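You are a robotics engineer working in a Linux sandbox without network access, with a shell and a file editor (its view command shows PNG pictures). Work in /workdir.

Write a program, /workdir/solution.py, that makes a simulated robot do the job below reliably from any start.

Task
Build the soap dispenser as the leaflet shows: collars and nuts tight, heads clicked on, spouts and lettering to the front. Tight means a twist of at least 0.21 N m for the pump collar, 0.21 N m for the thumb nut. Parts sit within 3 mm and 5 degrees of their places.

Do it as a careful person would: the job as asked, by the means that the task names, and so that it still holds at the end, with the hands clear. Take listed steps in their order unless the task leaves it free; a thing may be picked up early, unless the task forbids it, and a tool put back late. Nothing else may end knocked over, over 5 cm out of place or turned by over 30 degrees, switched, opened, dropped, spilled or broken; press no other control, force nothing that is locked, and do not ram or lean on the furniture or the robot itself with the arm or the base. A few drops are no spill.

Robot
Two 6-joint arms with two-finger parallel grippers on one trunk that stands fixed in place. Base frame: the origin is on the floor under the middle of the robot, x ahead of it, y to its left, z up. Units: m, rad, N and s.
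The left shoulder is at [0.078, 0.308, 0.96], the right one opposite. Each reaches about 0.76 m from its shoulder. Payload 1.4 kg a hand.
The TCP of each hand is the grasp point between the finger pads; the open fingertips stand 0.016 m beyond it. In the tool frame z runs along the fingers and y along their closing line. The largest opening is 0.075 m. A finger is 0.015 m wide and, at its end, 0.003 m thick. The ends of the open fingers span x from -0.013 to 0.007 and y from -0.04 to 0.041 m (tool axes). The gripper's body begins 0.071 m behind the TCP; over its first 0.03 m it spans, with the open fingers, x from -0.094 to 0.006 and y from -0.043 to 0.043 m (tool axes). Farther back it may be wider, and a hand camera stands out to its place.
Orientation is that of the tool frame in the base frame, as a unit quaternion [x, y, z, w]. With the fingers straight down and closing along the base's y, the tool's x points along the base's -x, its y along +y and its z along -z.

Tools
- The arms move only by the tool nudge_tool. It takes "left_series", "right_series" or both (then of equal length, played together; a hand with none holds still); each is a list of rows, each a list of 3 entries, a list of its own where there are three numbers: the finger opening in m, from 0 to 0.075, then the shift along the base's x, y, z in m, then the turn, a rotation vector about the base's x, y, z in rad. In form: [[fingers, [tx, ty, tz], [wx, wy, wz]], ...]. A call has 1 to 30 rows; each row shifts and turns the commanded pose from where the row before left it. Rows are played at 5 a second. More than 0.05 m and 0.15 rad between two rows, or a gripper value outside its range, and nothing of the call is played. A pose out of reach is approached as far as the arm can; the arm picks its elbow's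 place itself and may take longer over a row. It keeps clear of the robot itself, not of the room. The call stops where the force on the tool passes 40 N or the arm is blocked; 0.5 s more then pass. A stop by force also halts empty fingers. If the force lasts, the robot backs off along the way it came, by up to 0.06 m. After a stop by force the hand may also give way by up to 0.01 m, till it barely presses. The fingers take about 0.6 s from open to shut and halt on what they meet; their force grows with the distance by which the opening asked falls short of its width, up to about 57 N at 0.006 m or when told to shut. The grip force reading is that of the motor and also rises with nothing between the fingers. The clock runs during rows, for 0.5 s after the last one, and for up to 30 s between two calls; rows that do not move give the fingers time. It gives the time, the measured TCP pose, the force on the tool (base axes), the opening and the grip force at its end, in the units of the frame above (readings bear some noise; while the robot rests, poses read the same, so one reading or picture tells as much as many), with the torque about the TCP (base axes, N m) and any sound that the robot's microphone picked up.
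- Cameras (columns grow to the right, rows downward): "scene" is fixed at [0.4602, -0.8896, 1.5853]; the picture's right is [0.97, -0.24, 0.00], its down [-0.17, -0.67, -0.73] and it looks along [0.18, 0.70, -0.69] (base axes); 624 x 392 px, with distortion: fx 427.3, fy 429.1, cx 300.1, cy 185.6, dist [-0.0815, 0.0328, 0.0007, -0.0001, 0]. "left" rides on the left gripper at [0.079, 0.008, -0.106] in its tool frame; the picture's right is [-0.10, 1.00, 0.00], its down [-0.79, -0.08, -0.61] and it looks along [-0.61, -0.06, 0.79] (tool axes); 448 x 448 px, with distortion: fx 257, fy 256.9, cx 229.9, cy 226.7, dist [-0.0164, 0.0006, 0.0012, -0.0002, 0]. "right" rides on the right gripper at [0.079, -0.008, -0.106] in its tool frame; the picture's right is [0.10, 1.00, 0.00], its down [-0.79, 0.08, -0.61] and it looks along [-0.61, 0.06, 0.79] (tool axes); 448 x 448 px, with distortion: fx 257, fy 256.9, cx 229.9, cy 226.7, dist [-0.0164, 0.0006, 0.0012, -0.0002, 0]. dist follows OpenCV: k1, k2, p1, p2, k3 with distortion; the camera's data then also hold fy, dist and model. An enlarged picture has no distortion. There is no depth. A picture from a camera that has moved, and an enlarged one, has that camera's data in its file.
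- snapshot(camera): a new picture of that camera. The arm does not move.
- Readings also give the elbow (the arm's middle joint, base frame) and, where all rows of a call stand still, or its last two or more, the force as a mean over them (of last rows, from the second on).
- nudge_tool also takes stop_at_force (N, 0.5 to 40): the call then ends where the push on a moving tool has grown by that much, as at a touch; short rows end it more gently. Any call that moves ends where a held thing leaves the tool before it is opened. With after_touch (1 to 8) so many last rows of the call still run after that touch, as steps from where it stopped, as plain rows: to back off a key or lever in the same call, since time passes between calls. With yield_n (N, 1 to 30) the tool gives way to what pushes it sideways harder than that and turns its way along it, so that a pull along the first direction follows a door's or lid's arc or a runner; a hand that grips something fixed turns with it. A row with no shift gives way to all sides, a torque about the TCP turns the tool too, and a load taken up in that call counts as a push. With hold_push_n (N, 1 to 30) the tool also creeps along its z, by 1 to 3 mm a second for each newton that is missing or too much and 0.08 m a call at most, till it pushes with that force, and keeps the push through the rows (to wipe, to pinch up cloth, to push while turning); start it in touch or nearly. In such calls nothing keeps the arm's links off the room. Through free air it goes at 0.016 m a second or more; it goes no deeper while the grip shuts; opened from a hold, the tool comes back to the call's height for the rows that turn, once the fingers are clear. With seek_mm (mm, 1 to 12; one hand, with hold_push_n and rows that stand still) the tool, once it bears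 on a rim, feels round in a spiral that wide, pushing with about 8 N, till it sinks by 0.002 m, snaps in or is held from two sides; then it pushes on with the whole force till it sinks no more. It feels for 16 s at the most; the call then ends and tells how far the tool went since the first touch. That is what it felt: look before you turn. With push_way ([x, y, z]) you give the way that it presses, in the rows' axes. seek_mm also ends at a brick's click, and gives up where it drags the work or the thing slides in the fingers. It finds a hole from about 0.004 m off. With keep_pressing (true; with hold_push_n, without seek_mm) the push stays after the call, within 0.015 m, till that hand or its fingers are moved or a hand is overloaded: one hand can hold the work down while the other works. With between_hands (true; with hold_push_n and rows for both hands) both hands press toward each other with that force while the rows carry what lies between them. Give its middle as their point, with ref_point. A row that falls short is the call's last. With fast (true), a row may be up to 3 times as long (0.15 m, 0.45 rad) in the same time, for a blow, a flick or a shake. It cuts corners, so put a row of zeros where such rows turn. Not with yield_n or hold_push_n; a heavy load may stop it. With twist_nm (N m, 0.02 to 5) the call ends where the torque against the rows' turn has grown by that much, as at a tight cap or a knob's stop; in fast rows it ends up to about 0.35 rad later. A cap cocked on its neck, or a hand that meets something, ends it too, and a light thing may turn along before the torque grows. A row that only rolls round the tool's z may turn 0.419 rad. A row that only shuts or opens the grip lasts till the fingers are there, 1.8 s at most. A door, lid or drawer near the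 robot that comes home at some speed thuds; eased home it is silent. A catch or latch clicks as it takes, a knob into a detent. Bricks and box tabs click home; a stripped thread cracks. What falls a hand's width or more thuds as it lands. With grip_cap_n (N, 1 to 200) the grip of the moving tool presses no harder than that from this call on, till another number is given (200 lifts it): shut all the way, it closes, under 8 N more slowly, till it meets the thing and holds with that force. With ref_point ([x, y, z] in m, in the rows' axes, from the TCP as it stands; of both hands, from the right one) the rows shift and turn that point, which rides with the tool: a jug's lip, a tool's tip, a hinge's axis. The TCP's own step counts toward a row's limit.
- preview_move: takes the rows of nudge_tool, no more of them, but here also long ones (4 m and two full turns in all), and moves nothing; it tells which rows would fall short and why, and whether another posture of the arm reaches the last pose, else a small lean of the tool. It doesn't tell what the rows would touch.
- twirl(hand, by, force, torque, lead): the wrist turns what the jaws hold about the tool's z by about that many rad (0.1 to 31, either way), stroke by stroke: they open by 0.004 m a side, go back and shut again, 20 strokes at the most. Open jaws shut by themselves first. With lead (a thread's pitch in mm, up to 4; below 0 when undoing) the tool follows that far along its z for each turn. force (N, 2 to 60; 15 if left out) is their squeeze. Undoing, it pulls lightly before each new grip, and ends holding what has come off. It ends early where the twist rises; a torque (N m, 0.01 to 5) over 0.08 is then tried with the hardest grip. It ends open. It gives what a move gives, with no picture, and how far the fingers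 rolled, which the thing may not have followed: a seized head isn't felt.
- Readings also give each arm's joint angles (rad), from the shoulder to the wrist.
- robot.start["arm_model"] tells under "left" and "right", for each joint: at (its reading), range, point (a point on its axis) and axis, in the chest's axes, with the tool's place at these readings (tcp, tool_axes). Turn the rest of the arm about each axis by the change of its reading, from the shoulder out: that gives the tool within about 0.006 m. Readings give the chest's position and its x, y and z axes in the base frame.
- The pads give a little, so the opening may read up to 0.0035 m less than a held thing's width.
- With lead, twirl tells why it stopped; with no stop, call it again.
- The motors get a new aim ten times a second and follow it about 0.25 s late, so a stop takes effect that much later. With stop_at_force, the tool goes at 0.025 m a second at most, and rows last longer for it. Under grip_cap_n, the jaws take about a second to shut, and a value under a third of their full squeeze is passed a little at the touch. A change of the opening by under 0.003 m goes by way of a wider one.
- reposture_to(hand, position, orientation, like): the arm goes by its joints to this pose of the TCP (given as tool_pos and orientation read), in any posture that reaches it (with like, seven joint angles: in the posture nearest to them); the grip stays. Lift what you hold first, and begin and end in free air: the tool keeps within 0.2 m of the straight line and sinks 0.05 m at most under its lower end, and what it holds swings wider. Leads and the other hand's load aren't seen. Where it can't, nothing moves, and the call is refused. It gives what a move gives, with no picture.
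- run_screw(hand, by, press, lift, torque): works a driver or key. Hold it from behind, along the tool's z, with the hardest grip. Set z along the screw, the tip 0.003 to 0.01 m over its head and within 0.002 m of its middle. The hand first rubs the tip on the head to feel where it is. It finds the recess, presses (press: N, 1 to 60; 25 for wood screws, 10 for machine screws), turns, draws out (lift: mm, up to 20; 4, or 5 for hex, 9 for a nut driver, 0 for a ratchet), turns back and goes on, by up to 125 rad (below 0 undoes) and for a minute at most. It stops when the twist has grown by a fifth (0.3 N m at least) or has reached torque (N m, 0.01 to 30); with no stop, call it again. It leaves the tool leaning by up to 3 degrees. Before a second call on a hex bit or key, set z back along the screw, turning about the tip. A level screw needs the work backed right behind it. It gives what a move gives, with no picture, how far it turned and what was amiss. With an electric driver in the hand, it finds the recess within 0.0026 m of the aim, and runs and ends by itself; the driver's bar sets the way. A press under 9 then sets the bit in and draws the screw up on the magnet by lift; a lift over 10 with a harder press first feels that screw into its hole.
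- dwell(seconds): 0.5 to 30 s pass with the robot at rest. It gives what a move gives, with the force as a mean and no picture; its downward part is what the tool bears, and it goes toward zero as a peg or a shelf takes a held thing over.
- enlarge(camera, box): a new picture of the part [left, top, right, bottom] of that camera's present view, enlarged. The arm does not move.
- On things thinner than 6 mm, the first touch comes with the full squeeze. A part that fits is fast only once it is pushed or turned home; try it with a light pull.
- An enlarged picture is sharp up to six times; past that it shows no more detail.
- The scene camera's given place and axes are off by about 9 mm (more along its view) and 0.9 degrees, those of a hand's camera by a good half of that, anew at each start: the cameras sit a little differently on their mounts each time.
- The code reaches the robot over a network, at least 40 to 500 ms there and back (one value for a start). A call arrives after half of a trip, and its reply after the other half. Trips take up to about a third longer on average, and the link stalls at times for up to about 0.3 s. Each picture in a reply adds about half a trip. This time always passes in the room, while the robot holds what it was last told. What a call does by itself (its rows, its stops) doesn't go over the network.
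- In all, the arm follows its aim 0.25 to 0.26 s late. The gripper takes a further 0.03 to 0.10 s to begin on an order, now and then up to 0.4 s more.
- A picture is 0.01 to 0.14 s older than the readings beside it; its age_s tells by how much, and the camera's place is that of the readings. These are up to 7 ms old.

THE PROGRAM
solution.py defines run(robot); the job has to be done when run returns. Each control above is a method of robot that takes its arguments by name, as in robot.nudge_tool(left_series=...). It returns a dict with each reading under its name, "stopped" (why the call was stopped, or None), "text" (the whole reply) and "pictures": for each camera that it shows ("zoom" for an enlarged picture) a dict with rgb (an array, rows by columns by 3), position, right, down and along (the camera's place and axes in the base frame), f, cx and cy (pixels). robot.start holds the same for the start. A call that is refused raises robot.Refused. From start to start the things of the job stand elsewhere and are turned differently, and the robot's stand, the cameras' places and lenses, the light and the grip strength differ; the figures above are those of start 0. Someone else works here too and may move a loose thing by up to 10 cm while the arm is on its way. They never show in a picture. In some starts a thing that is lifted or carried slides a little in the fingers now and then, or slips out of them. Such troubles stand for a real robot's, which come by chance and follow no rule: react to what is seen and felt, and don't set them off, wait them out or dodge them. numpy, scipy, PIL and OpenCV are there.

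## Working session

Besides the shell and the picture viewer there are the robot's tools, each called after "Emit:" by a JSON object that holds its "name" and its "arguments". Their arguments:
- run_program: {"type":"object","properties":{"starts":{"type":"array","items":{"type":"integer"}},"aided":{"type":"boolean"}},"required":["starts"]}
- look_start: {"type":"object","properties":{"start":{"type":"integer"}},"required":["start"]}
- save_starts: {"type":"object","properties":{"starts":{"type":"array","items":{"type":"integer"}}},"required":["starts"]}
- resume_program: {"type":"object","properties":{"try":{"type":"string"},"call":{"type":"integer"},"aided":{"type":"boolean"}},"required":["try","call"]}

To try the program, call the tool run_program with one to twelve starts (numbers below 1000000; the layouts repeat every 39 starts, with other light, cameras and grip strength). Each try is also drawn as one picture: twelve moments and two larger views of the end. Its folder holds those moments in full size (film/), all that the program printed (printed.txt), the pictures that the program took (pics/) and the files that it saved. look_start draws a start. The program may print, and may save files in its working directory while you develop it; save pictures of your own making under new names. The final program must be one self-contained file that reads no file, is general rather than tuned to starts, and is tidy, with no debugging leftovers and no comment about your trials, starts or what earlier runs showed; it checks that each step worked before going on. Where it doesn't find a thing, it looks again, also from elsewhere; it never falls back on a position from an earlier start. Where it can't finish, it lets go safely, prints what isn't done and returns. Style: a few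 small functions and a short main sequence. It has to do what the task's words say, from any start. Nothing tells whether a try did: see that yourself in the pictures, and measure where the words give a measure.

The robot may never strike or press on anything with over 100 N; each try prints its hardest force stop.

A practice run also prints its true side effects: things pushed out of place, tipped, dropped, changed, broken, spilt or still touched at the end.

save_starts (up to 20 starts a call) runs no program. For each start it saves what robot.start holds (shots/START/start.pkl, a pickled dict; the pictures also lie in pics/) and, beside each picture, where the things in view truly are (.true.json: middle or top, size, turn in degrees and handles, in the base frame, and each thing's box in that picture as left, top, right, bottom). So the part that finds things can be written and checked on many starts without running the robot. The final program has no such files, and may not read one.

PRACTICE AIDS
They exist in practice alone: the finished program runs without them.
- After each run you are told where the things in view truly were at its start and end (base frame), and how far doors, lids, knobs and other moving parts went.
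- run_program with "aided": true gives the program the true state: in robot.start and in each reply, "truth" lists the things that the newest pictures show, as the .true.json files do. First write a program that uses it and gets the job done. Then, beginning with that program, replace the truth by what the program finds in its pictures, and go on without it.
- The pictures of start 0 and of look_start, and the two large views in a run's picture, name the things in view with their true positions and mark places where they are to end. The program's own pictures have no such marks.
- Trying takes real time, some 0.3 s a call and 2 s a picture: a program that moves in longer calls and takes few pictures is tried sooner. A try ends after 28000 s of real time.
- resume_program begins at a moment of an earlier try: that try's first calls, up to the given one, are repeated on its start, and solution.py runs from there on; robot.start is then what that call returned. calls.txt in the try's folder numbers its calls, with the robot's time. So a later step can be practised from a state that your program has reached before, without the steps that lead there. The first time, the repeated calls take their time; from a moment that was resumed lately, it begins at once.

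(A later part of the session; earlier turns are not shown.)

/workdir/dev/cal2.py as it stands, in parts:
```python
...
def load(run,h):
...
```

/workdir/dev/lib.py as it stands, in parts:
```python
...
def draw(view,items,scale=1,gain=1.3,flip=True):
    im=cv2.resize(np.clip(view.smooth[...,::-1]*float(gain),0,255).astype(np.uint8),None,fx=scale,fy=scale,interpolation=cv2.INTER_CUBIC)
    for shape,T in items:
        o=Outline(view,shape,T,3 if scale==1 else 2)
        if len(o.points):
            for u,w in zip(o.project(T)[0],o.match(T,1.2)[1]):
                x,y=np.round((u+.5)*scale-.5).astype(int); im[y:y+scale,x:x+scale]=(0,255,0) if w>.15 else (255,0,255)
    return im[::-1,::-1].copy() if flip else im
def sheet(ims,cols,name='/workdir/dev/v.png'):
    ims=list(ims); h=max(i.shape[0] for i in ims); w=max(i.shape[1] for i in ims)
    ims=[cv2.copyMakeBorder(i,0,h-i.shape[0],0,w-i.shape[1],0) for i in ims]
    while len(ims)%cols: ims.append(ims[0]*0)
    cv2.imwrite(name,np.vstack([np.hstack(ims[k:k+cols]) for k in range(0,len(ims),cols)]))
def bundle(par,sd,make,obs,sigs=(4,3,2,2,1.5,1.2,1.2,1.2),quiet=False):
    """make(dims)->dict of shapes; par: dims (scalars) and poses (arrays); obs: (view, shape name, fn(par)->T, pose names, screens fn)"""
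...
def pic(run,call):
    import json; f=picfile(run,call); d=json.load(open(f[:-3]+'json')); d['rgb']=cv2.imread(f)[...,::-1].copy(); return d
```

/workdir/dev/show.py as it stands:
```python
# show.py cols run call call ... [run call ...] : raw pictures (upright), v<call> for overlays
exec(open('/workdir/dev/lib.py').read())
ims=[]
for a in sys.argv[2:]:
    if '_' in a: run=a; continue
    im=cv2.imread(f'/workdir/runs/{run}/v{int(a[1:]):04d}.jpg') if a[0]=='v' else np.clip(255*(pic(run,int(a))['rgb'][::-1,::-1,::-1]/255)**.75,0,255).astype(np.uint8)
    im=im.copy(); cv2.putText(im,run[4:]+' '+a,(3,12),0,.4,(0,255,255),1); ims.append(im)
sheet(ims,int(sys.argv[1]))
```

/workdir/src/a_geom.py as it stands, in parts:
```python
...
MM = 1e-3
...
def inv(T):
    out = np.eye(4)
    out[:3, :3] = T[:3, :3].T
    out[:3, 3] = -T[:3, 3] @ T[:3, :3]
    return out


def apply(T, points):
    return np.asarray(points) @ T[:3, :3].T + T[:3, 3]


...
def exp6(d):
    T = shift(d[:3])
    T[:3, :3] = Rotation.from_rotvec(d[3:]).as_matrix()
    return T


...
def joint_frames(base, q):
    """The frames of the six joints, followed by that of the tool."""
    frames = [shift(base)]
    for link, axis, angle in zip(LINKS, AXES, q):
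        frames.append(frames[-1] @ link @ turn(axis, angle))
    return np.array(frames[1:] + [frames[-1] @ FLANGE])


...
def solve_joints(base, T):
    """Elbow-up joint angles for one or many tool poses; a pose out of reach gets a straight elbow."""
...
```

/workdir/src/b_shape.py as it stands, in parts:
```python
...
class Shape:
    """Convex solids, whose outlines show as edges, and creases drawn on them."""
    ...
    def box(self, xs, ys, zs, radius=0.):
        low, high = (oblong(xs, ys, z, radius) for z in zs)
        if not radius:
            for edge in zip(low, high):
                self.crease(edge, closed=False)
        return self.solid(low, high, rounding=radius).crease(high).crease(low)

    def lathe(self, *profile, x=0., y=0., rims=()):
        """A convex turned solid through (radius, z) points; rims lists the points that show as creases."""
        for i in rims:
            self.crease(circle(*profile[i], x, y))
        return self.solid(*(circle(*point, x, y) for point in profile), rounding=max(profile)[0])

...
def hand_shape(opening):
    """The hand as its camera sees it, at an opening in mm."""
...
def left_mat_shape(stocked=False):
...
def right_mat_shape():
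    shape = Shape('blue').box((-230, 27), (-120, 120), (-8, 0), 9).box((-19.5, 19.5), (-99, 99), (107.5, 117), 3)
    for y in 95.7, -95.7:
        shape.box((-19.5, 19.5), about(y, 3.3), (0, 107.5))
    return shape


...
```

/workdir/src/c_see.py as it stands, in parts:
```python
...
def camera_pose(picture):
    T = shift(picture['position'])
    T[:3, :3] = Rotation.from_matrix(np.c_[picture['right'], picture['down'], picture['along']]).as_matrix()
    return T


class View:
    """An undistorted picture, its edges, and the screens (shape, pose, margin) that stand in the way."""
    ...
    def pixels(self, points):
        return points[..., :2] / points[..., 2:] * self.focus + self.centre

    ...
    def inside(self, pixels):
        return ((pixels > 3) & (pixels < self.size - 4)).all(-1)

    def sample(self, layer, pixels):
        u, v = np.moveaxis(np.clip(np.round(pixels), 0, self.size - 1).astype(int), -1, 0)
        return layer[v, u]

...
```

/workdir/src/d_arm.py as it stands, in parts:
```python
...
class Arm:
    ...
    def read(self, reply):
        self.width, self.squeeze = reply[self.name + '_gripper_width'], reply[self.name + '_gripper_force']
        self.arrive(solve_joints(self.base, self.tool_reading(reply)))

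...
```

View /workdir/dev/v.png

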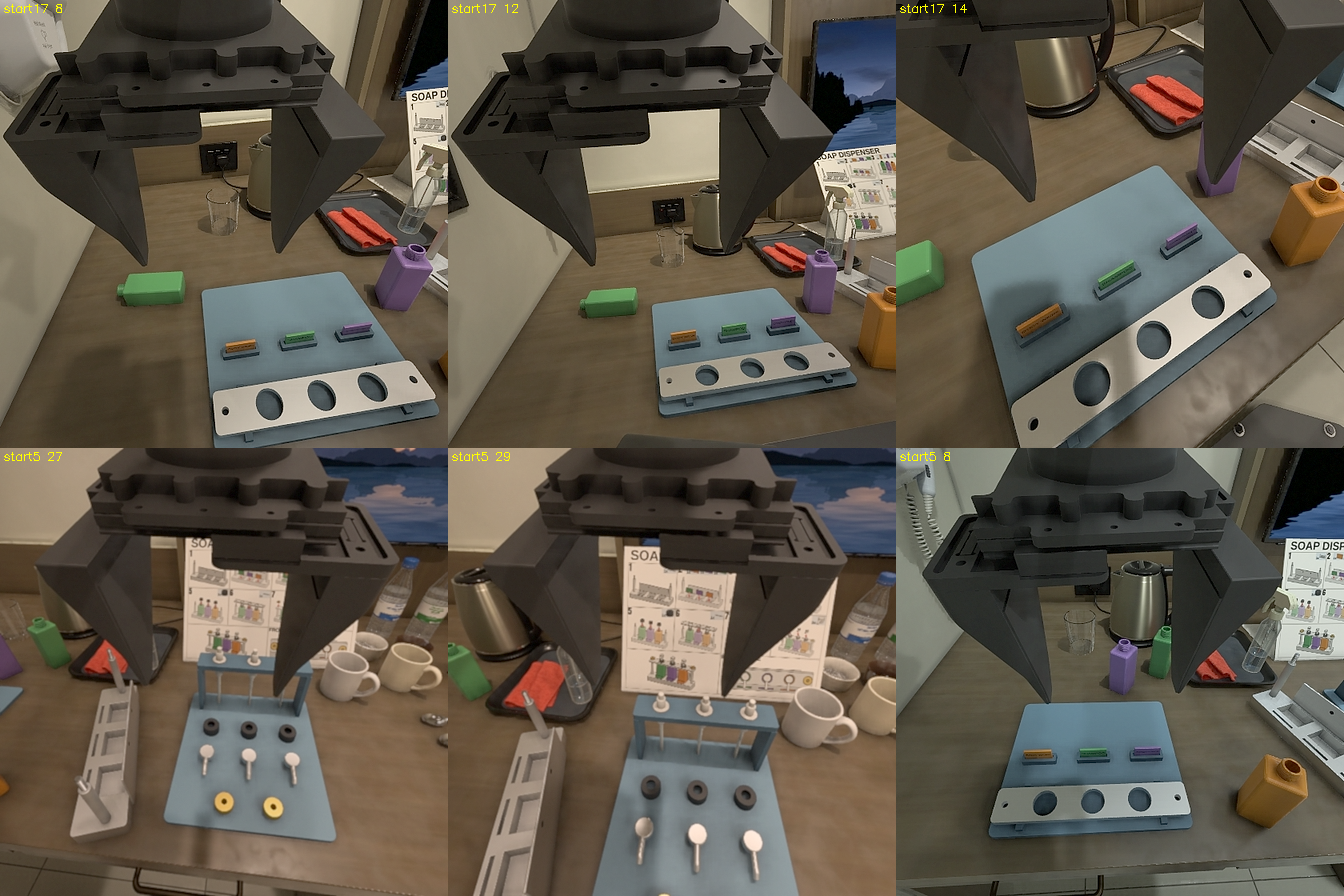

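```bash
cd /workdir && cat > dev/t.py <<'EOF'
exec(open('/workdir/dev/lib.py').read())
import json
def hsv(c): return cv2.cvtColor(np.float32([[c]])/255,cv2.COLOR_RGB2HSV)[0,0]
S={}
for run in sorted(glob.glob('runs/011_*')):
    fits=pickle.load(open(run+'/fits.pkl','rb'))
    for side in('left','right'):
        im=cv2.imread(run+f'/pics/000_{side}.png')[...,::-1].astype(float); w=im[370:440,160:300].reshape(-1,3).mean(0); g=w.mean()/w
        out=[]
        for f in fits:
            if f['good'] and f['name']==side+' mat':
                p=pic(run,f['pic']); v=View(p); sh=left_mat_shape(True) if side=='left' else right_mat_shape(); px=v.pixels(apply(f['pose'],sh.core)); c=np.median(v.sample(v.smooth,px[v.inside(px)]),0); out.append(np.r_[hsv(c),hsv(c*g)])
        print(run[9:],side,w,g,np.mean(out,0) if out else '',np.std(out,0) if out else '')
EOF
python3 dev/t.py
```

```text
start0 left [21.6  19.26 16.53] [0.89 0.99 1.16] [199.8    0.23   0.41 210.18   0.41   0.47] [1.13 0.01 0.01 0.53 0.01 0.01]
start0 right [28.69 27.52 25.57] [0.95 0.99 1.07] [195.04   0.29   0.31 203.17   0.36   0.33] [12.6   0.04  0.06  7.83  0.05  0.06]
start10 left [24.66 24.98 26.26] [1.03 1.01 0.96] [206.6    0.39   0.42 202.33   0.35   0.4 ] [3.3  0.02 0.03 3.96 0.02 0.03]
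start10 right [24.3  26.27 27.31] [1.07 0.99 0.95] [205.1    0.44   0.37 204.53   0.37   0.36] [2.24 0.03 0.03 2.72 0.03 0.03]
start12 left [23.29 24.54 23.18] [1.02 0.96 1.02] [202.31   0.37   0.49 209.93   0.37   0.5 ] [3.96 0.01 0.07 3.92 0.01 0.07]
start12 right [24.08 24.48 22.28] [0.98 0.96 1.06] [198.25   0.33   0.32 208.67   0.38   0.34] [5.78 0.03 0.03 3.99 0.03 0.03]
start13 left [19.17 19.54 17.12] [0.97 0.95 1.09] [210.6    0.26   0.39 222.27   0.34   0.42] [13.99  0.05  0.02 10.33  0.05  0.03]
start13 right [45.15 42.58 37.35] [0.92 0.98 1.12] [194.88   0.26   0.3  207.9    0.39   0.34] [5.01 0.03 0.05 2.14 0.03 0.05]
start17 left [19.62 17.86 14.64] [0.89 0.97 1.19]  
start17 right [24.76 22.83 19.82] [0.91 0.98 1.13]  
start19 left [23.43 24.93 23.92] [1.03 0.97 1.01] [201.99   0.37   0.47 208.65   0.36   0.48] [2.01 0.01 0.04 2.25 0.01 0.04]
start19 right [25.9  25.06 23.24] [0.96 0.99 1.06] [197.2    0.31   0.36 204.61   0.38   0.38] [5.32 0.02 0.02 3.7  0.02 0.02]
start3 left [21.49 21.59 19.71] [0.97 0.97 1.06] [217.35   0.21   0.4  223.8    0.27   0.43] [24.87  0.07  0.08 16.06  0.06  0.09]
start3 right [26.58 25.93 24.18] [0.96 0.99 1.06] [199.77   0.34   0.35 205.9    0.4    0.37] [3.35 0.02 0.05 2.58 0.02 0.05]
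start5 left [22.07 23.9  22.63] [1.04 0.96 1.01] [200.96   0.37   0.4  209.62   0.36   0.41] [2.26 0.01 0.02 2.41 0.01 0.02]
start5 right [25.71 20.48 16.35] [0.81 1.02 1.28]  
start7 left [23.98 25.31 25.71] [1.04 0.99 0.97] [206.48   0.4    0.54 207.55   0.35   0.53] [1.58 0.01 0.03 1.88 0.01 0.03]
start7 right [31.47 29.99 28.38] [0.95 1.   1.06] [205.09   0.32   0.34 207.96   0.39   0.36] [5.34 0.04 0.03 4.02 0.03 0.03]
start8 left [21.49 22.09 21.  ] [1.   0.97 1.03] [210.74   0.29   0.42 217.65   0.31   0.43] [10.55  0.07  0.04 11.47  0.07  0.04]
start8 right [17.01 17.5  16.54] [1.   0.97 1.03] [200.51   0.33   0.37 207.79   0.35   0.38] [3.47 0.03 0.04 2.7  0.03 0.04]
```

```bash
cd /workdir && cat > dev/t.py <<'EOF'
import os; os.environ['SRC']='abcd'
exec(open('/workdir/dev/lib.py').read())
for run in sorted(glob.glob('runs/011_*')):
    st=pickle.load(open(sorted(glob.glob(run+'/cp_*'))[-1],'rb'))
    for m in st['members']:
        if 'command' in m:
            lag=solve_joints(m['base'],m['command'])-m['q']; print(run[9:],m['name'],'lag',(lag*1e3).round(0),'lag-lead',((lag-m['lead'])*1e3).round(0),'off',(m['errors']*1e3).round(0)[0],'sag',(m['errors']*1e3).round(0)[1,1:5],'bl',(m['errors']*1e3).round(0)[2])
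for c in 12,31,45:
    p=pic('011_start12',c); side='left' if c<20 else 'right'; m=[m for m in st['members'] if m.get('name')==side][0]; T=camera_pose(p)@inv(m['mount']); print(T[:3,3],solve_joints(m['base'],T), joint_frames(m['base'],solve_joints(m['base'],T))[:,:3,3].round(3).tolist())
EOF
python3 dev/t.py | cut -c1-220; grep -h "out of reach" runs/011_*/log.txt; grep -c BAD runs/011_*/log.txt
```

```text
start0 left lag [ -5.  27. -24.  -7.  10. -15.] lag-lead [ -0.   9. -10.   7.  -4.  -2.] off [ 31. -13.   3.   1.  -3. -33.] sag [1. 1. 6. 5.] bl [-3. -2.  0. -0. -1. -2.]
start0 right lag [-11. -15.  18.  11.  14.  17.] lag-lead [-6.  3.  4. -3.  0.  4.] off [ 43. -39.   2. -76.   0. -50.] sag [2. 3. 4. 6.] bl [-3.  1. -0. -1. -3. -1.]
start10 left lag [ -8. -29.  -8.  19.  -7.  12.] lag-lead [ -3. -11. -22.   5.   7.  -1.] off [-11.  -6. -19.  30.  11.  20.] sag [1. 3. 7. 6.] bl [-3. -1. -0. -1. -0. -2.]
start10 right lag [ -6. -11. -25.  24.  14.  13.] lag-lead [ -1.   7. -11.  10.  -0.  -0.] off [ 19. -38. -11.   3.  -1. -52.] sag [ 4.  4. 10.  6.] bl [-2.  1.  1. -1. -2. -1.]
start12 left lag [ -9. -17.  63. -70.  14.  -7.] lag-lead [ -4. -35.  77. -56.  -0.   6.] off [  8.  -8.  -8.  -1.  67. -46.] sag [1. 1. 5. 6.] bl [-3. -1.  0.  0. -1. -1.]
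start12 right lag [-76. -72.  87.  11.  20.  26.] lag-lead [-71. -54.  73.  -3.   6.  13.] off [  30.    4.  -28.  -45.   15. -102.] sag [1. 2. 0. 5.] bl [-2.  0. -1. -0. -2. -1.]
start13 left lag [  8. -26. -22.  19. -16.  11.] lag-lead [ 3. -8. -8.  5. -2. -2.] off [ -4. -13.   1.  34.   7. -13.] sag [1. 2. 5. 6.] bl [-3. -1.  0. -0. -1. -2.]
start13 right lag [-10.  -8.  11.  13.  18.  17.] lag-lead [-5. 10. -3. -1.  4.  4.] off [  0. -66.  19. -15.  25. -74.] sag [4. 3. 8. 7.] bl [-3.  0.  0. -1. -2. -1.]
start17 left lag [-9. -8. 12.  9. 12. 16.] lag-lead [-4. 10. -2. -5. -2.  3.] off [0. 0. 0. 0. 0. 0.] sag [1. 3. 7. 7.] bl [-3. -1.  0.  0. -2. -3.]
start17 right lag [  5. -17. -16.  18.  15.  -6.] lag-lead [-0.  1. -2.  4.  1.  7.] off [0. 0. 0. 0. 0. 0.] sag [1. 3. 7. 7.] bl [-3. -1.  0.  0. -2. -3.]
start19 left lag [  8.  20.  22. -32.  17.  17.] lag-lead [  3.   2.   8. -18.   3.   4.] off [-44.  -6. -22. -30.  15. -29.] sag [1. 2. 6. 6.] bl [-3. -1. -0.  0. -1. -1.]
start19 right lag [-10. -15.  19.  16.  15.  12.] lag-lead [-5.  3.  5.  2.  1. -1.] off [ -6. -46.   2.  28. -15. -11.] sag [4. 4. 8. 6.] bl [-2. -1.  0. -1. -1. -2.]
start3 left lag [  6.  30. -21. -13. -10. -12.] lag-lead [ 1. 12. -7.  1.  4.  1.] off [-37. -14.  -9. -13.  17.  41.] sag [1. 2. 7. 5.] bl [-3. -1. -0. -0. -1. -2.]
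start3 right lag [-11. -11.  13.  14.  12.  17.] lag-lead [-6.  7. -1. -0. -2.  4.] off [-24. -49.  10.  23.  20.   3.] sag [4. 3. 9. 6.] bl [-3.  0.  0. -1. -3. -2.]
start5 left lag [  5.  18. -29.  13. -14. -16.] lag-lead [ -0.  -0. -15.  -1.   0.  -3.] off [  4. -12.  -3.  64. -44.  29.] sag [2. 3. 8. 6.] bl [-3. -1.  0. -0. -1. -2.]
start5 right lag [ -6.  -6.  15. -14.  -6.   1.] lag-lead [-11.  12.   1. -28.   8.  14.] off [0. 0. 0. 0. 0. 0.] sag [1. 3. 7. 7.] bl [-3. -1.  0.  0. -2. -3.]
start7 left lag [ -4.  27. -19. -14. -11. -16.] lag-lead [ 1.  9. -5. -0.  3. -3.] off [-43.  -1. -21.   5.   0.  36.] sag [0. 3. 4. 5.] bl [-4. -1.  1.  0. -1. -2.]
start7 right lag [-10. -13.  13.  19.  16.  16.] lag-lead [-5.  5. -1.  5.  2.  3.] off [-12. -48.   9.  43. -17. -20.] sag [4. 3. 5. 7.] bl [-3. -2. -0. -1. -2. -2.]
start8 left lag [ -1. -28. -21.  13.  10.  12.] lag-lead [ -6. -10.  -7.  -1.  -4.  -1.] off [ 34.  -9.   9.  80. -10.  25.] sag [1. 2. 7. 5.] bl [-4. -2. -0. -0. -1. -2.]
start8 right lag [-13. -20.  26.   9.  12.  20.] lag-lead [-8. -2. 12. -5. -2.  7.] off [ 39. -26. -16.  12.  14. -39.] sag [3. 3. 9. 6.] bl [-3.  0.  0. -0. -2. -2.]
[0.21 0.25 0.98] [-0.27 -0.8   0.78 -0.53 -0.02  0.09] [[0.06, 0.3, 0.96], [0.079, 0.295, 0.96], [-0.104, 0.345, 1.143], [0.131, 0.28, 1.208], [0.169, 0.27, 1.145], [0.169, 0.27, 1.145], [0.215, 0.251, 0.981]]
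[ 0.22 -0.33  0.98] [-0.14 -0.76  0.77 -0.52 -0.08 -0.04] [[0.06, -0.3, 0.96], [0.08, -0.303, 0.96], [-0.1, -0.277, 1.151], [0.143, -0.312, 1.209], [0.178, -0.317, 1.145], [0.178, -0.317, 1.145], [0.219, -0.333, 0.978]]
[ 0.36 -0.14  1.06] [ 0.51  0.32 -0.47 -0.05 -0.02  0.08] [[0.06, -0.3, 0.96], [0.077, -0.29, 0.96], [0.15, -0.249, 1.21], [0.354, -0.135, 1.306], [0.367, -0.128, 1.233], [0.367, -0.128, 1.233], [0.361, -0.139, 1.062]]
  23.4 c11    > left hand out of reach, approached as far as the arm can: row 6 (row 6: the arm would meet the robot's body; short by 0.005 m and 0.017 rad)
  59.0 c30    > right hand out of reach, approached as far as the arm can: row 4 (row 4: the arm would meet the robot's body; short by 0.007 m and 0.017 rad)
 104.9 c44    > right hand out of reach, approached as far as the arm can: row 4 (row 4: joint 4 at its end (1 is at the shoulder); short by 0.006 m and 0.0 rad)
 115.1 c48    > right hand out of reach, approached as far as the arm can: row 7 (row 7: joint 4 at its end (1 is at the shoulder); short by 0.017 m and 0.052 rad)
runs/011_start0/log.txt:0
runs/011_start10/log.txt:0
runs/011_start12/log.txt:0
runs/011_start13/log.txt:0
runs/011_start17/log.txt:0
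runs/011_start19/log.txt:0
runs/011_start3/log.txt:0
runs/011_start5/log.txt:0
runs/011_start7/log.txt:0
runs/011_start8/log.txt:0
```

```bash
cd /workdir && for s in 0 3 7 8 10 12 13 19; do echo == $s; grep -E "discover|BAD" runs/011_start$s/log.txt | grep -v " mat sc" | awk '{ $1=""; print }' | sed -E 's/discover //; s/\([^)]*\)//; s/tilt.*//; s/ +/ /g' | grep -E "none|BAD|refill|bracket|bar|sc 0.[012]|tint 0.[0-6]" | cut -c1-100; done; grep -h " fit " runs/011_*/log.txt | sed -E 's/.*sur ([0-9.]+).*/\1/' | sort -n | awk '{a[NR]=$1} END{print a[int(NR/2)],a[int(NR*.9)],a[NR]}'
```

```text
== 0
 c8 l left mat none 1.5s
 c45 r bracket sc 0.37 tint 0.90 n 509 sur 2.9 truth [ 21.2 -17.2 0. ] 
 c47 r bracket sc 0.42 tint 0.93 n 953 sur 2.5 truth [ 19.4 -14.4 0. ] 
 c54 l lock bar 1 sc 0.56 tint 0.94 n 510 sur 1.5 truth [-3.2 14.8 0.2] 
 c56 l green refill none 1.0s
 c56 l purple refill sc 0.27 tint 1.00 n 69 sur 2.8 truth [-3.6 19. 0. ] 
 c56 l orange refill sc 0.54 tint 1.00 n 44 sur 0.5 truth [ 3.4 24.6 0.1] 
 c58 l purple refill sc 0.45 tint 1.00 n 218 sur 4.0 truth [-4.5 19. 0. ] 
 c60 l orange refill sc 0.63 tint 1.00 n 179 sur 2.7 truth [-3.1 22.9 0.1] 
 c62 l green refill none 1.3s
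 c64 l green refill sc 0.34 tint 0.98 n 76 sur 0.4 truth [ 4.1 12.5 0. ] 
 c66 l green refill sc 0.43 tint 0.96 n 214 sur 2.5 truth [6.5 9.4 0. ] 
== 3
 c41 r insert 2 sc 0.29 tint 0.98 n 83 sur 0.1 truth [-14.6 0.6 0.4] 
 c41 r insert 3 sc 0.25 tint 1.00 n 63 sur 0.0 truth [-14.7 0.6 0.5] 
 c43 r bracket sc 0.32 tint 1.00 n 649 sur 1.9 truth [-14.3 0.3 0. ] 
 c45 r bracket sc 0.38 tint 0.99 n 898 sur 1.9 truth [-12.1 -3.1 0. ] 
 c52 l lock bar 1 sc 0.54 tint 0.88 n 545 sur 0.8 truth [ 1.4 -11.2 0.2] 
 c54 l green refill none 2.4s
 c54 l purple refill sc 0.50 tint 1.00 n 47 sur 0.6 truth [ 5.9 -19.5 0.1] 
 c54 l orange refill sc 0.43 tint 0.82 n 86 sur 0.6 truth [ -0.5 -14.4 0. ] 
 c56 l purple refill sc 0.60 tint 1.00 n 164 sur 2.9 truth [ 0.7 -17.8 0.1] 
 c58 l orange refill sc 0.47 tint 0.82 n 217 sur 1.3 truth [ 1.5 -14.6 0. ] 
 c60 l green refill sc 0.44 tint 1.00 n 30 sur 0.3 truth [ 7.5 -17.1 0.1] 
 c62 l green refill sc 0.53 tint 1.00 n 186 sur 0.8 truth [ 7.2 -19.3 0.1] 
== 7
 c43 r bracket sc 0.38 tint 1.00 n 742 sur 2.1 truth [-20.1 -2.4 0. ] 
 c45 r bracket sc 0.50 tint 0.99 n 929 sur 2.3 truth [-15.7 -3.4 0. ] 
 c52 l lock bar 1 sc 0.63 tint 0.88 n 429 sur 1.2 truth [ -0.7 -17. -0.1] 
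 c54 l green refill sc 0.43 tint 1.00 n 63 sur 0.9 truth [ 2. -25.1 0. ] 
 c54 l purple refill sc 0.46 tint 1.00 n 61 sur 0.5 truth [-13.2 -26. 0. ] 
 c54 l orange refill none 2.3s
 c56 l green refill sc 0.51 tint 1.00 n 215 sur 6.7 truth [ 4.2 -27.9 0. ] 
 c58 l purple refill sc 0.52 tint 1.00 n 213 sur 2.1 truth [ -7.6 -28.3 0. ] 
 c60 l orange refill none 2.0s
 c62 l orange refill sc 0.53 tint 1.00 n 67 sur 1.3 truth [ 4.6 -28.9 0. ] 
 c64 l orange refill sc 0.60 tint 1.00 n 220 sur 3.6 truth [ 0.3 -27.9 0. ] 
== 8
 c41 r insert 3 none 3.7s
 c41 r nut 2 none 0.0s
 c43 r insert 3 none 6.6s
 c45 r insert 3 sc 0.29 tint 0.93 n 62 sur 1.2 truth [-287.8 3.5 -72.9] 
 c47 r bracket sc 0.51 tint 1.00 n 633 sur 2.5 truth [-1.7 2.5 0. ] 
 c49 r bracket sc 0.44 tint 1.00 n 882 sur 6.9 truth [0. 1.5 0. ] 
 c56 l lock bar 1 sc 0.60 tint 0.86 n 480 sur 0.8 truth [-28.6 6.1 0.7] 
 c58 l green refill sc 0.36 tint 1.00 n 110 sur 1.5 truth [-23.2 10.9 0. ] 
 c58 l purple refill sc 0.40 tint 1.00 n 52 sur 0.3 truth [-28.8 14.1 0. ] 
 c58 l orange refill sc 0.49 tint 0.89 n 96 sur 2.2 truth [-31.9 9. 0. ] 
 c60 l green refill sc 0.42 tint 1.00 n 216 sur 6.7 truth [-23.3 10.3 0. ] 
 c62 l purple refill sc 0.42 tint 1.00 n 214 sur 2.4 truth [-24.4 15.1 0. ] 
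 c64 l orange refill sc 0.57 tint 0.67 n 210 sur 4.9 truth [-23.5 12.9 0. ] 
== 10
 c43 r bracket none 17.3s
 c45 r bracket none 11.1s
 c47 r bracket sc 0.49 tint 1.00 n 527 sur 4.4 truth [ 0.9 -2.7 0. ] 
 c49 r bracket sc 0.46 tint 1.00 n 921 sur 9.8 truth [-5.7 -3.1 0. ] 
 c56 l lock bar 1 sc 0.59 tint 0.87 n 467 sur 0.5 truth [-8.6 -1.3 0.1] 
 c58 l green refill sc 0.32 tint 1.00 n 93 sur 1.3 truth [-9. -0.8 0. ] 
 c58 l purple refill sc 0.43 tint 1.00 n 67 sur 0.8 truth [-5.4 -1.3 0. ] 
 c58 l orange refill sc 0.45 tint 1.00 n 49 sur 0.3 truth [-11.2 -3.4 0. ] 
 c60 l green refill sc 0.39 tint 0.91 n 216 sur 5.5 truth [-10.5 -0.5 0. ] 
 c62 l purple refill sc 0.55 tint 1.00 n 216 sur 3.3 truth [-4.4 -4. 0. ] 
 c64 l orange refill sc 0.57 tint 1.00 n 212 sur 5.9 truth [-6.5 -3.4 0. ] 
== 12
 c43 r bracket sc 0.44 tint 0.96 n 574 sur 2.4 truth [-0.3 26.2 0. ] 
 c45 r bracket sc 0.46 tint 0.99 n 928 sur 7.2 truth [-0.7 23. 0. ] 
 c52 l lock bar 1 sc 0.58 tint 0.88 n 500 sur 7.0 truth [ 0.5 12.9 0.3] 
 c54 l green refill sc 0.46 tint 1.00 n 51 sur 0.8 truth [ 0.7 21.9 0.1] 
 c54 l purple refill sc 0.42 tint 1.00 n 53 sur 0.1 truth [-2. 19.5 0.1] 
 c54 l orange refill none 0.1s
 c56 l green refill sc 0.50 tint 1.00 n 189 sur 3.4 truth [-1. 19.3 0.1] 
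 c58 l purple refill sc 0.49 tint 1.00 n 196 sur 0.3 truth [-0. 20.1 0.1] 
 c60 l orange refill sc 0.37 tint 1.00 n 66 sur 0.5 truth [10.2 11.9 0. ] 
 c62 l orange refill sc 0.51 tint 0.93 n 216 sur 2.4 truth [7.9 9.1 0. ] 
== 13
 c43 r bracket sc 0.36 tint 0.97 n 669 sur 1.8 truth [0.3 7.4 0. ] 
 c45 r bracket sc 0.43 tint 0.92 n 874 sur 1.4 truth [-5.2 0.4 0. ] 
 c52 l lock bar 1 sc 0.48 tint 0.89 n 655 sur 1.4 truth [-11.7 0.9 -0.1] 
 c54 l green refill sc 0.35 tint 1.00 n 58 sur 0.5 truth [-13. 2.4 0. ] 
 c54 l purple refill sc 0.40 tint 1.00 n 61 sur 0.4 truth [-19.6 2.4 0. ] 
 c54 l orange refill sc 0.37 tint 0.93 n 103 sur 2.1 truth [-12. 1.1 0. ] 
 c56 l green refill sc 0.35 tint 0.87 n 216 sur 1.2 truth [-10.2 0.5 0. ] 
 c58 l purple refill sc 0.50 tint 1.00 n 211 sur 4.0 truth [-18.6 0.1 0. ] 
 c60 l orange refill sc 0.51 tint 1.00 n 211 sur 3.1 truth [-10. 0.5 0. ] 
== 19
 c41 r insert 3 sc 0.29 tint 1.00 n 46 sur 0.0 truth [-13.8 -1.2 0.3] 
 c41 r nut 2 sc 0.67 tint 0.46 n 64 sur 2.0 0.2s
 c43 r bracket sc 0.45 tint 1.00 n 548 sur 1.2 truth [-73.4 -37.7 0. ] 
 c45 r bracket sc 0.47 tint 1.00 n 714 sur 1.2 truth [-7.2 -2.2 0. ] 
 c52 l lock bar 1 sc 0.66 tint 0.81 n 409 sur 1.7 truth [ 7.9 -11.6 0. ] 
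 c54 l green refill sc 0.26 tint 0.86 n 47 sur 0.2 truth [ -8. -52.2 0.1] 
 c54 l purple refill sc 0.45 tint 1.00 n 62 sur 0.1 truth [ 4. -21.6 0. ] 
 c54 l orange refill sc 0.60 tint 1.00 n 20 sur 0.1 truth [ 8.2 -23.3 0.1] 
 c56 l green refill sc 0.56 tint 1.00 n 176 sur 3.3 truth [ 15.2 -17.7 0.1] 
 c58 l purple refill sc 0.58 tint 1.00 n 216 sur 3.7 truth [ 5.9 -21.9 0. ] 
 c60 l orange refill sc 0.67 tint 1.00 n 161 sur 1.1 truth [ 13.9 -24. 0.1] 
2.7 13.3 36.4
```

```bash
cd /workdir && grep " fit " runs/011_*/log.txt | awk '{for(i=1;i<=NF;i++) if($i=="sur" && $(i+1)>12) print}' | cut -c10-150; python3 -c "
import pickle
s=pickle.load(open('shots/0/start.pkl','rb'))
for j in s['arm_model']['right']['joints'] if 'joints' in s['arm_model']['right'] else s['arm_model']['right']: print(j)
print([k for k in s])"; python3 dev/show.py 4 011_start8 v41 v43 v45 011_start10 43 45 011_start19 v43 v54 011_start0 8
```

```text
start0/log.txt:  62.0 c33  fit r right mat OK sc 0.45 tint 0.93 n 1164 sur 18.4 moved (3.78 -5.00 -4.19 | -0.53 1.04 -0.10)  0.4s
start0/log.txt: 119.8 c52  fit l bracket OK sc 0.43 tint 0.92 n 1409 sur 27.0 moved (-28.63 10.38 -2.77 | -1.00 0.29 1.14) truth [ 8.9 20.9 -
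start10/log.txt:  52.3 c31  fit r right mat OK sc 0.45 tint 0.95 n 1188 sur 22.1 moved (2.79 -1.37 -7.27 | -0.57 1.26 -0.28)  0.4s
start10/log.txt:  56.4 c33  fit r right mat OK sc 0.38 tint 0.93 n 1132 sur 12.4 moved (-1.24 0.86 0.75 | 0.52 -0.19 0.39)  0.4s
start10/log.txt: 152.2 c54  fit l bracket OK sc 0.48 tint 1.00 n 1362 sur 36.4 moved (-9.38 -0.99 -0.93 | -1.63 0.23 0.71) truth [-5.7  1.2 -
start12/log.txt:  63.4 c33  fit r right mat OK sc 0.37 tint 0.92 n 1154 sur 14.8 moved (3.04 -1.23 3.82 | 0.68 -0.09 0.13)  0.4s
start12/log.txt: 118.6 c50  fit l bracket OK sc 0.39 tint 0.99 n 1255 sur 15.8 moved (-2.52 -17.45 -4.22 | -0.12 0.61 -3.31) truth [10.9 15. 
start13/log.txt:  63.1 c31  fit r right mat OK sc 0.46 tint 0.88 n 1166 sur 13.3 moved (0.46 -3.01 -4.43 | -0.76 0.98 -0.10)  0.4s
start19/log.txt:  51.9 c31  fit r right mat OK sc 0.46 tint 0.94 n 1141 sur 16.6 moved (1.38 0.75 -6.96 | -0.18 1.12 0.38)  0.4s
start19/log.txt: 106.9 c50  fit l bracket OK sc 0.48 tint 0.81 n 1123 sur 24.7 moved (-5.57 -18.48 0.59 | 0.34 0.96 0.06) truth [-6.4 -9.7 -0
start3/log.txt:  52.0 c31  fit r right mat OK sc 0.44 tint 0.94 n 1137 sur 13.9 moved (0.50 -0.13 -6.84 | 0.12 1.14 0.10)  0.4s
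start7/log.txt: 102.5 c50  fit l bracket OK sc 0.47 tint 1.00 n 1308 sur 32.2 moved (17.30 2.79 0.51 | -0.85 -0.30 -0.90) truth [-11.1 -12.8 
start8/log.txt:  51.6 c31  fit r right mat OK sc 0.50 tint 0.95 n 1144 sur 17.6 moved (1.90 -0.15 -5.62 | -0.69 0.93 -0.05)  0.4s
start8/log.txt: 136.9 c54  fit l bracket OK sc 0.49 tint 0.60 n 1108 sur 34.9 moved (9.05 20.86 -2.93 | 0.47 1.00 0.13) truth [-14.1  12.1  -
at
range
point
axis
slides
tcp
tool_axes
['stopped', 'text', 'time', 'left_tool_pos', 'left_orientation', 'left_force', 'left_ft_torque', 'left_gripper_width', 'left_gripper_force', 'left_joint angles', 'left_elbow', 'right_tool_pos', 'right_orientation', 'right_force', 'right_ft_torque', 'right_gripper_width', 'right_gripper_force', 'right_joint angles', 'right_elbow', 'chest position', 'chest axes', 'pictures', 'arm_model']
```

View /workdir/dev/v.png

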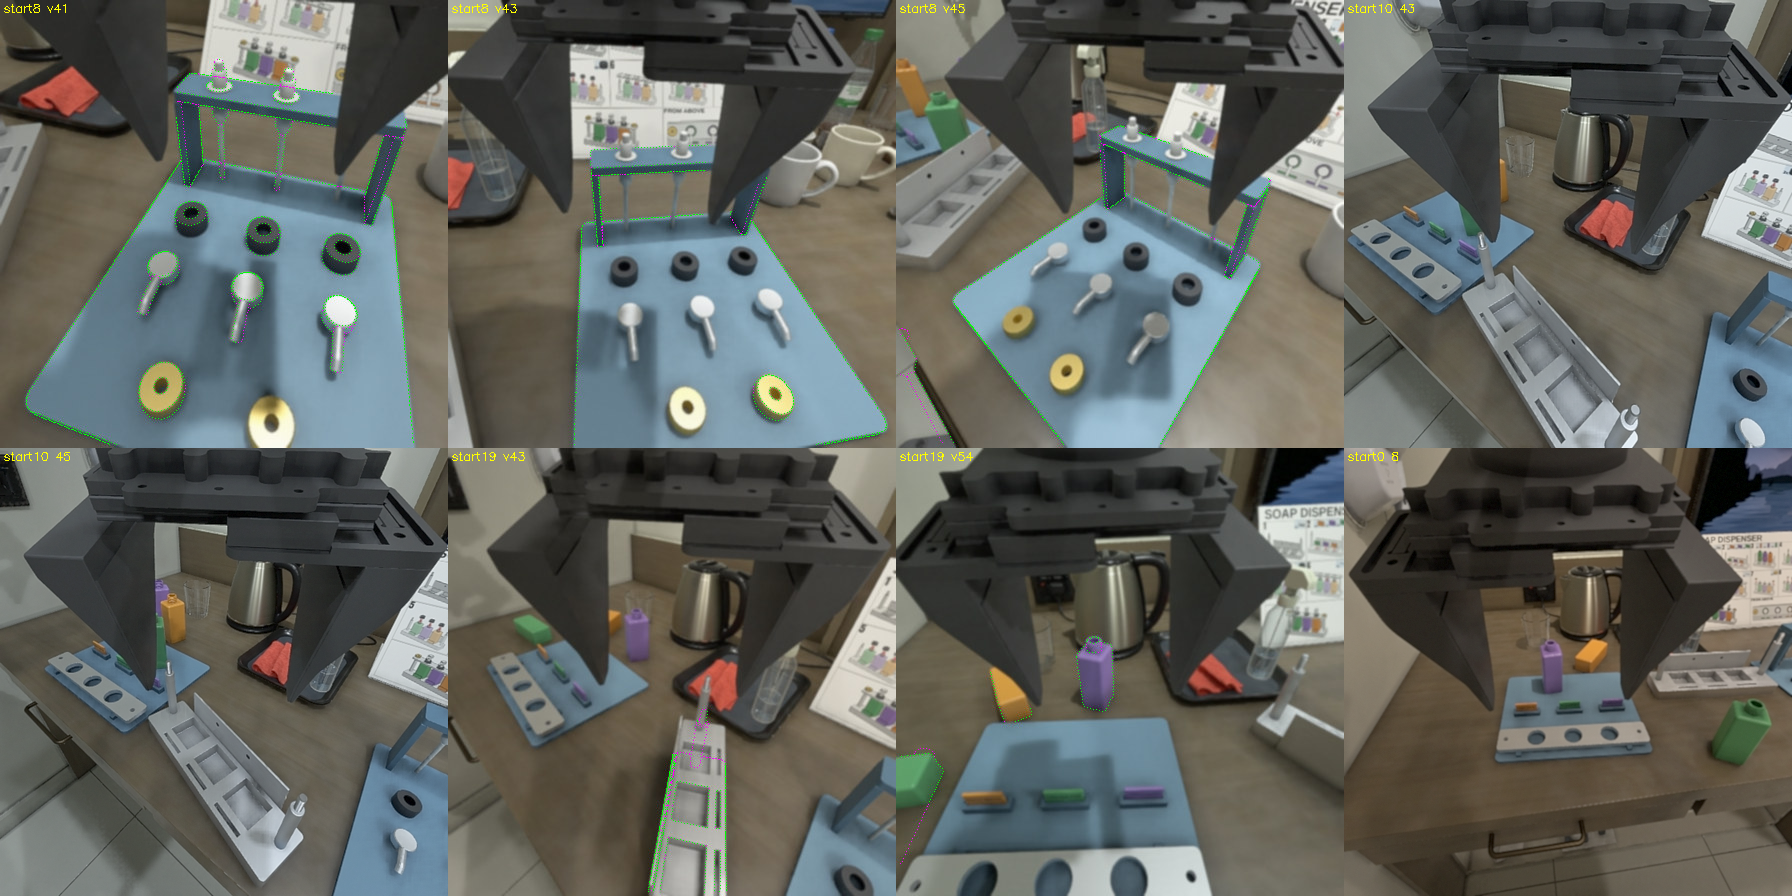

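```bash
cd /workdir && cat > dev/met8.py <<'EOF'
exec(open('/workdir/dev/lib.py').read())
D=dict(x0=-230,x1=27,my=120,mr=9,t=8,bx=19.5,by=99,z0=107.5,z1=117,br=3,lx=19.5,ly0=92.4,ly1=99,cx=-67,nx=-200,hx=-125,fz=117)
def make(p):
    s=Shape().box((p['x0'],p['x1']),(-p['my'],p['my']),(-p['t'],0),p['mr']).box((-p['bx'],p['bx']),(-p['by'],p['by']),(p['z0'],p['z1']),p['br'])
    for k in 1,-1:
        s.box((-p['lx'],p['lx']),sorted((k*p['ly0'],k*p['ly1'])),(0,p['z0']))
        s.lathe((13,0),(14,4),(14,10),(13,14.2),x=p['nx'],y=35*k)
    for k in 1,0,-1:
        s.lathe((15.5,0),(15.5,14.2),(14.5,17),x=p['cx'],y=70*k).lathe((11.6,p['fz']),(11.6,p['fz']+2),y=62*k,rims=[1]).lathe((2.55,4),(2.55,77),y=62*k).lathe((2.55,77),(7.5,87),(7.5,117),y=62*k)
    return {'m':s}
par=dict(D); sd={k:2 for k in D if k not in('cx','hx')}; obs=[]; g=0
for run in sorted(glob.glob('runs/011_*'))[:9]:
    for f in [f for f in pickle.load(open(run+'/fits.pkl','rb')) if f['good'] and f['name']=='right mat'][:6]:
        if g%3==2 and 0: continue
        v=View(pic(run,f['pic'])); scr=[(hand_shape(round(f['widths'][1]/MM)),f['screens'][-1][1],.003)]
        par['g%d'%g]=np.zeros(6); sd['g%d'%g]=np.array([.004]*3+[.02]*3)
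        obs.append((v,'m',lambda q,A=f['pose'],g=g:A@exp6(q['g%d'%g]),['g%d'%g],lambda q,S,scr=scr:scr)); g+=1
obs=obs[::2]; print(len(obs))
par=bundle(par,sd,make,obs,sigs=(4,3,3,2,2,1.5,1.2,1.2)); S=make(par)['m']
print(np.mean([par[o[3][0]] for o in obs],0)*1e3)
sheet([draw(o[0],[(S,o[2](par))],2,1.5)[:,:] for o in obs[2:12:5]],2)
EOF
time python3 dev/met8.py; python3 -c "
import pickle
s=pickle.load(open('shots/0/start.pkl','rb'))
print(s['arm_model']['right']['range'],s['arm_model']['right']['at'])"
```

```text
21
score 0.50 x0=-230.19(0.12) x1=29.58(0.15) my=119.95(0.07) mr=9.69(0.17) t=7.22(0.06) bx=20.11(0.09) by=100.20(0.14) z0=106.67(0.11) z1=116.02(0.10) br=4.27(0.70) lx=19.21(0.11) ly0=92.43(0.07) ly1=99.95(0.08) nx=-200.16(0.11) fz=116.71(0.12)
[-0.05 -0.07 -0.24  0.99  8.92  0.04]
[[-2.58309, 3.01942], [-1.53589, 2.05949], [0.0, 0.0], [0.03491, 3.05433], [-1.53589, 1.53589], [0.03491, 3.10669], [-2.05949, 2.05949]] [-0.74543, 0.08587, 0.0, 1.75231, 1.31004, 1.58511, -0.7285]
real	0m16.270s
user	0m16.209s
sys	0m0.325s
```

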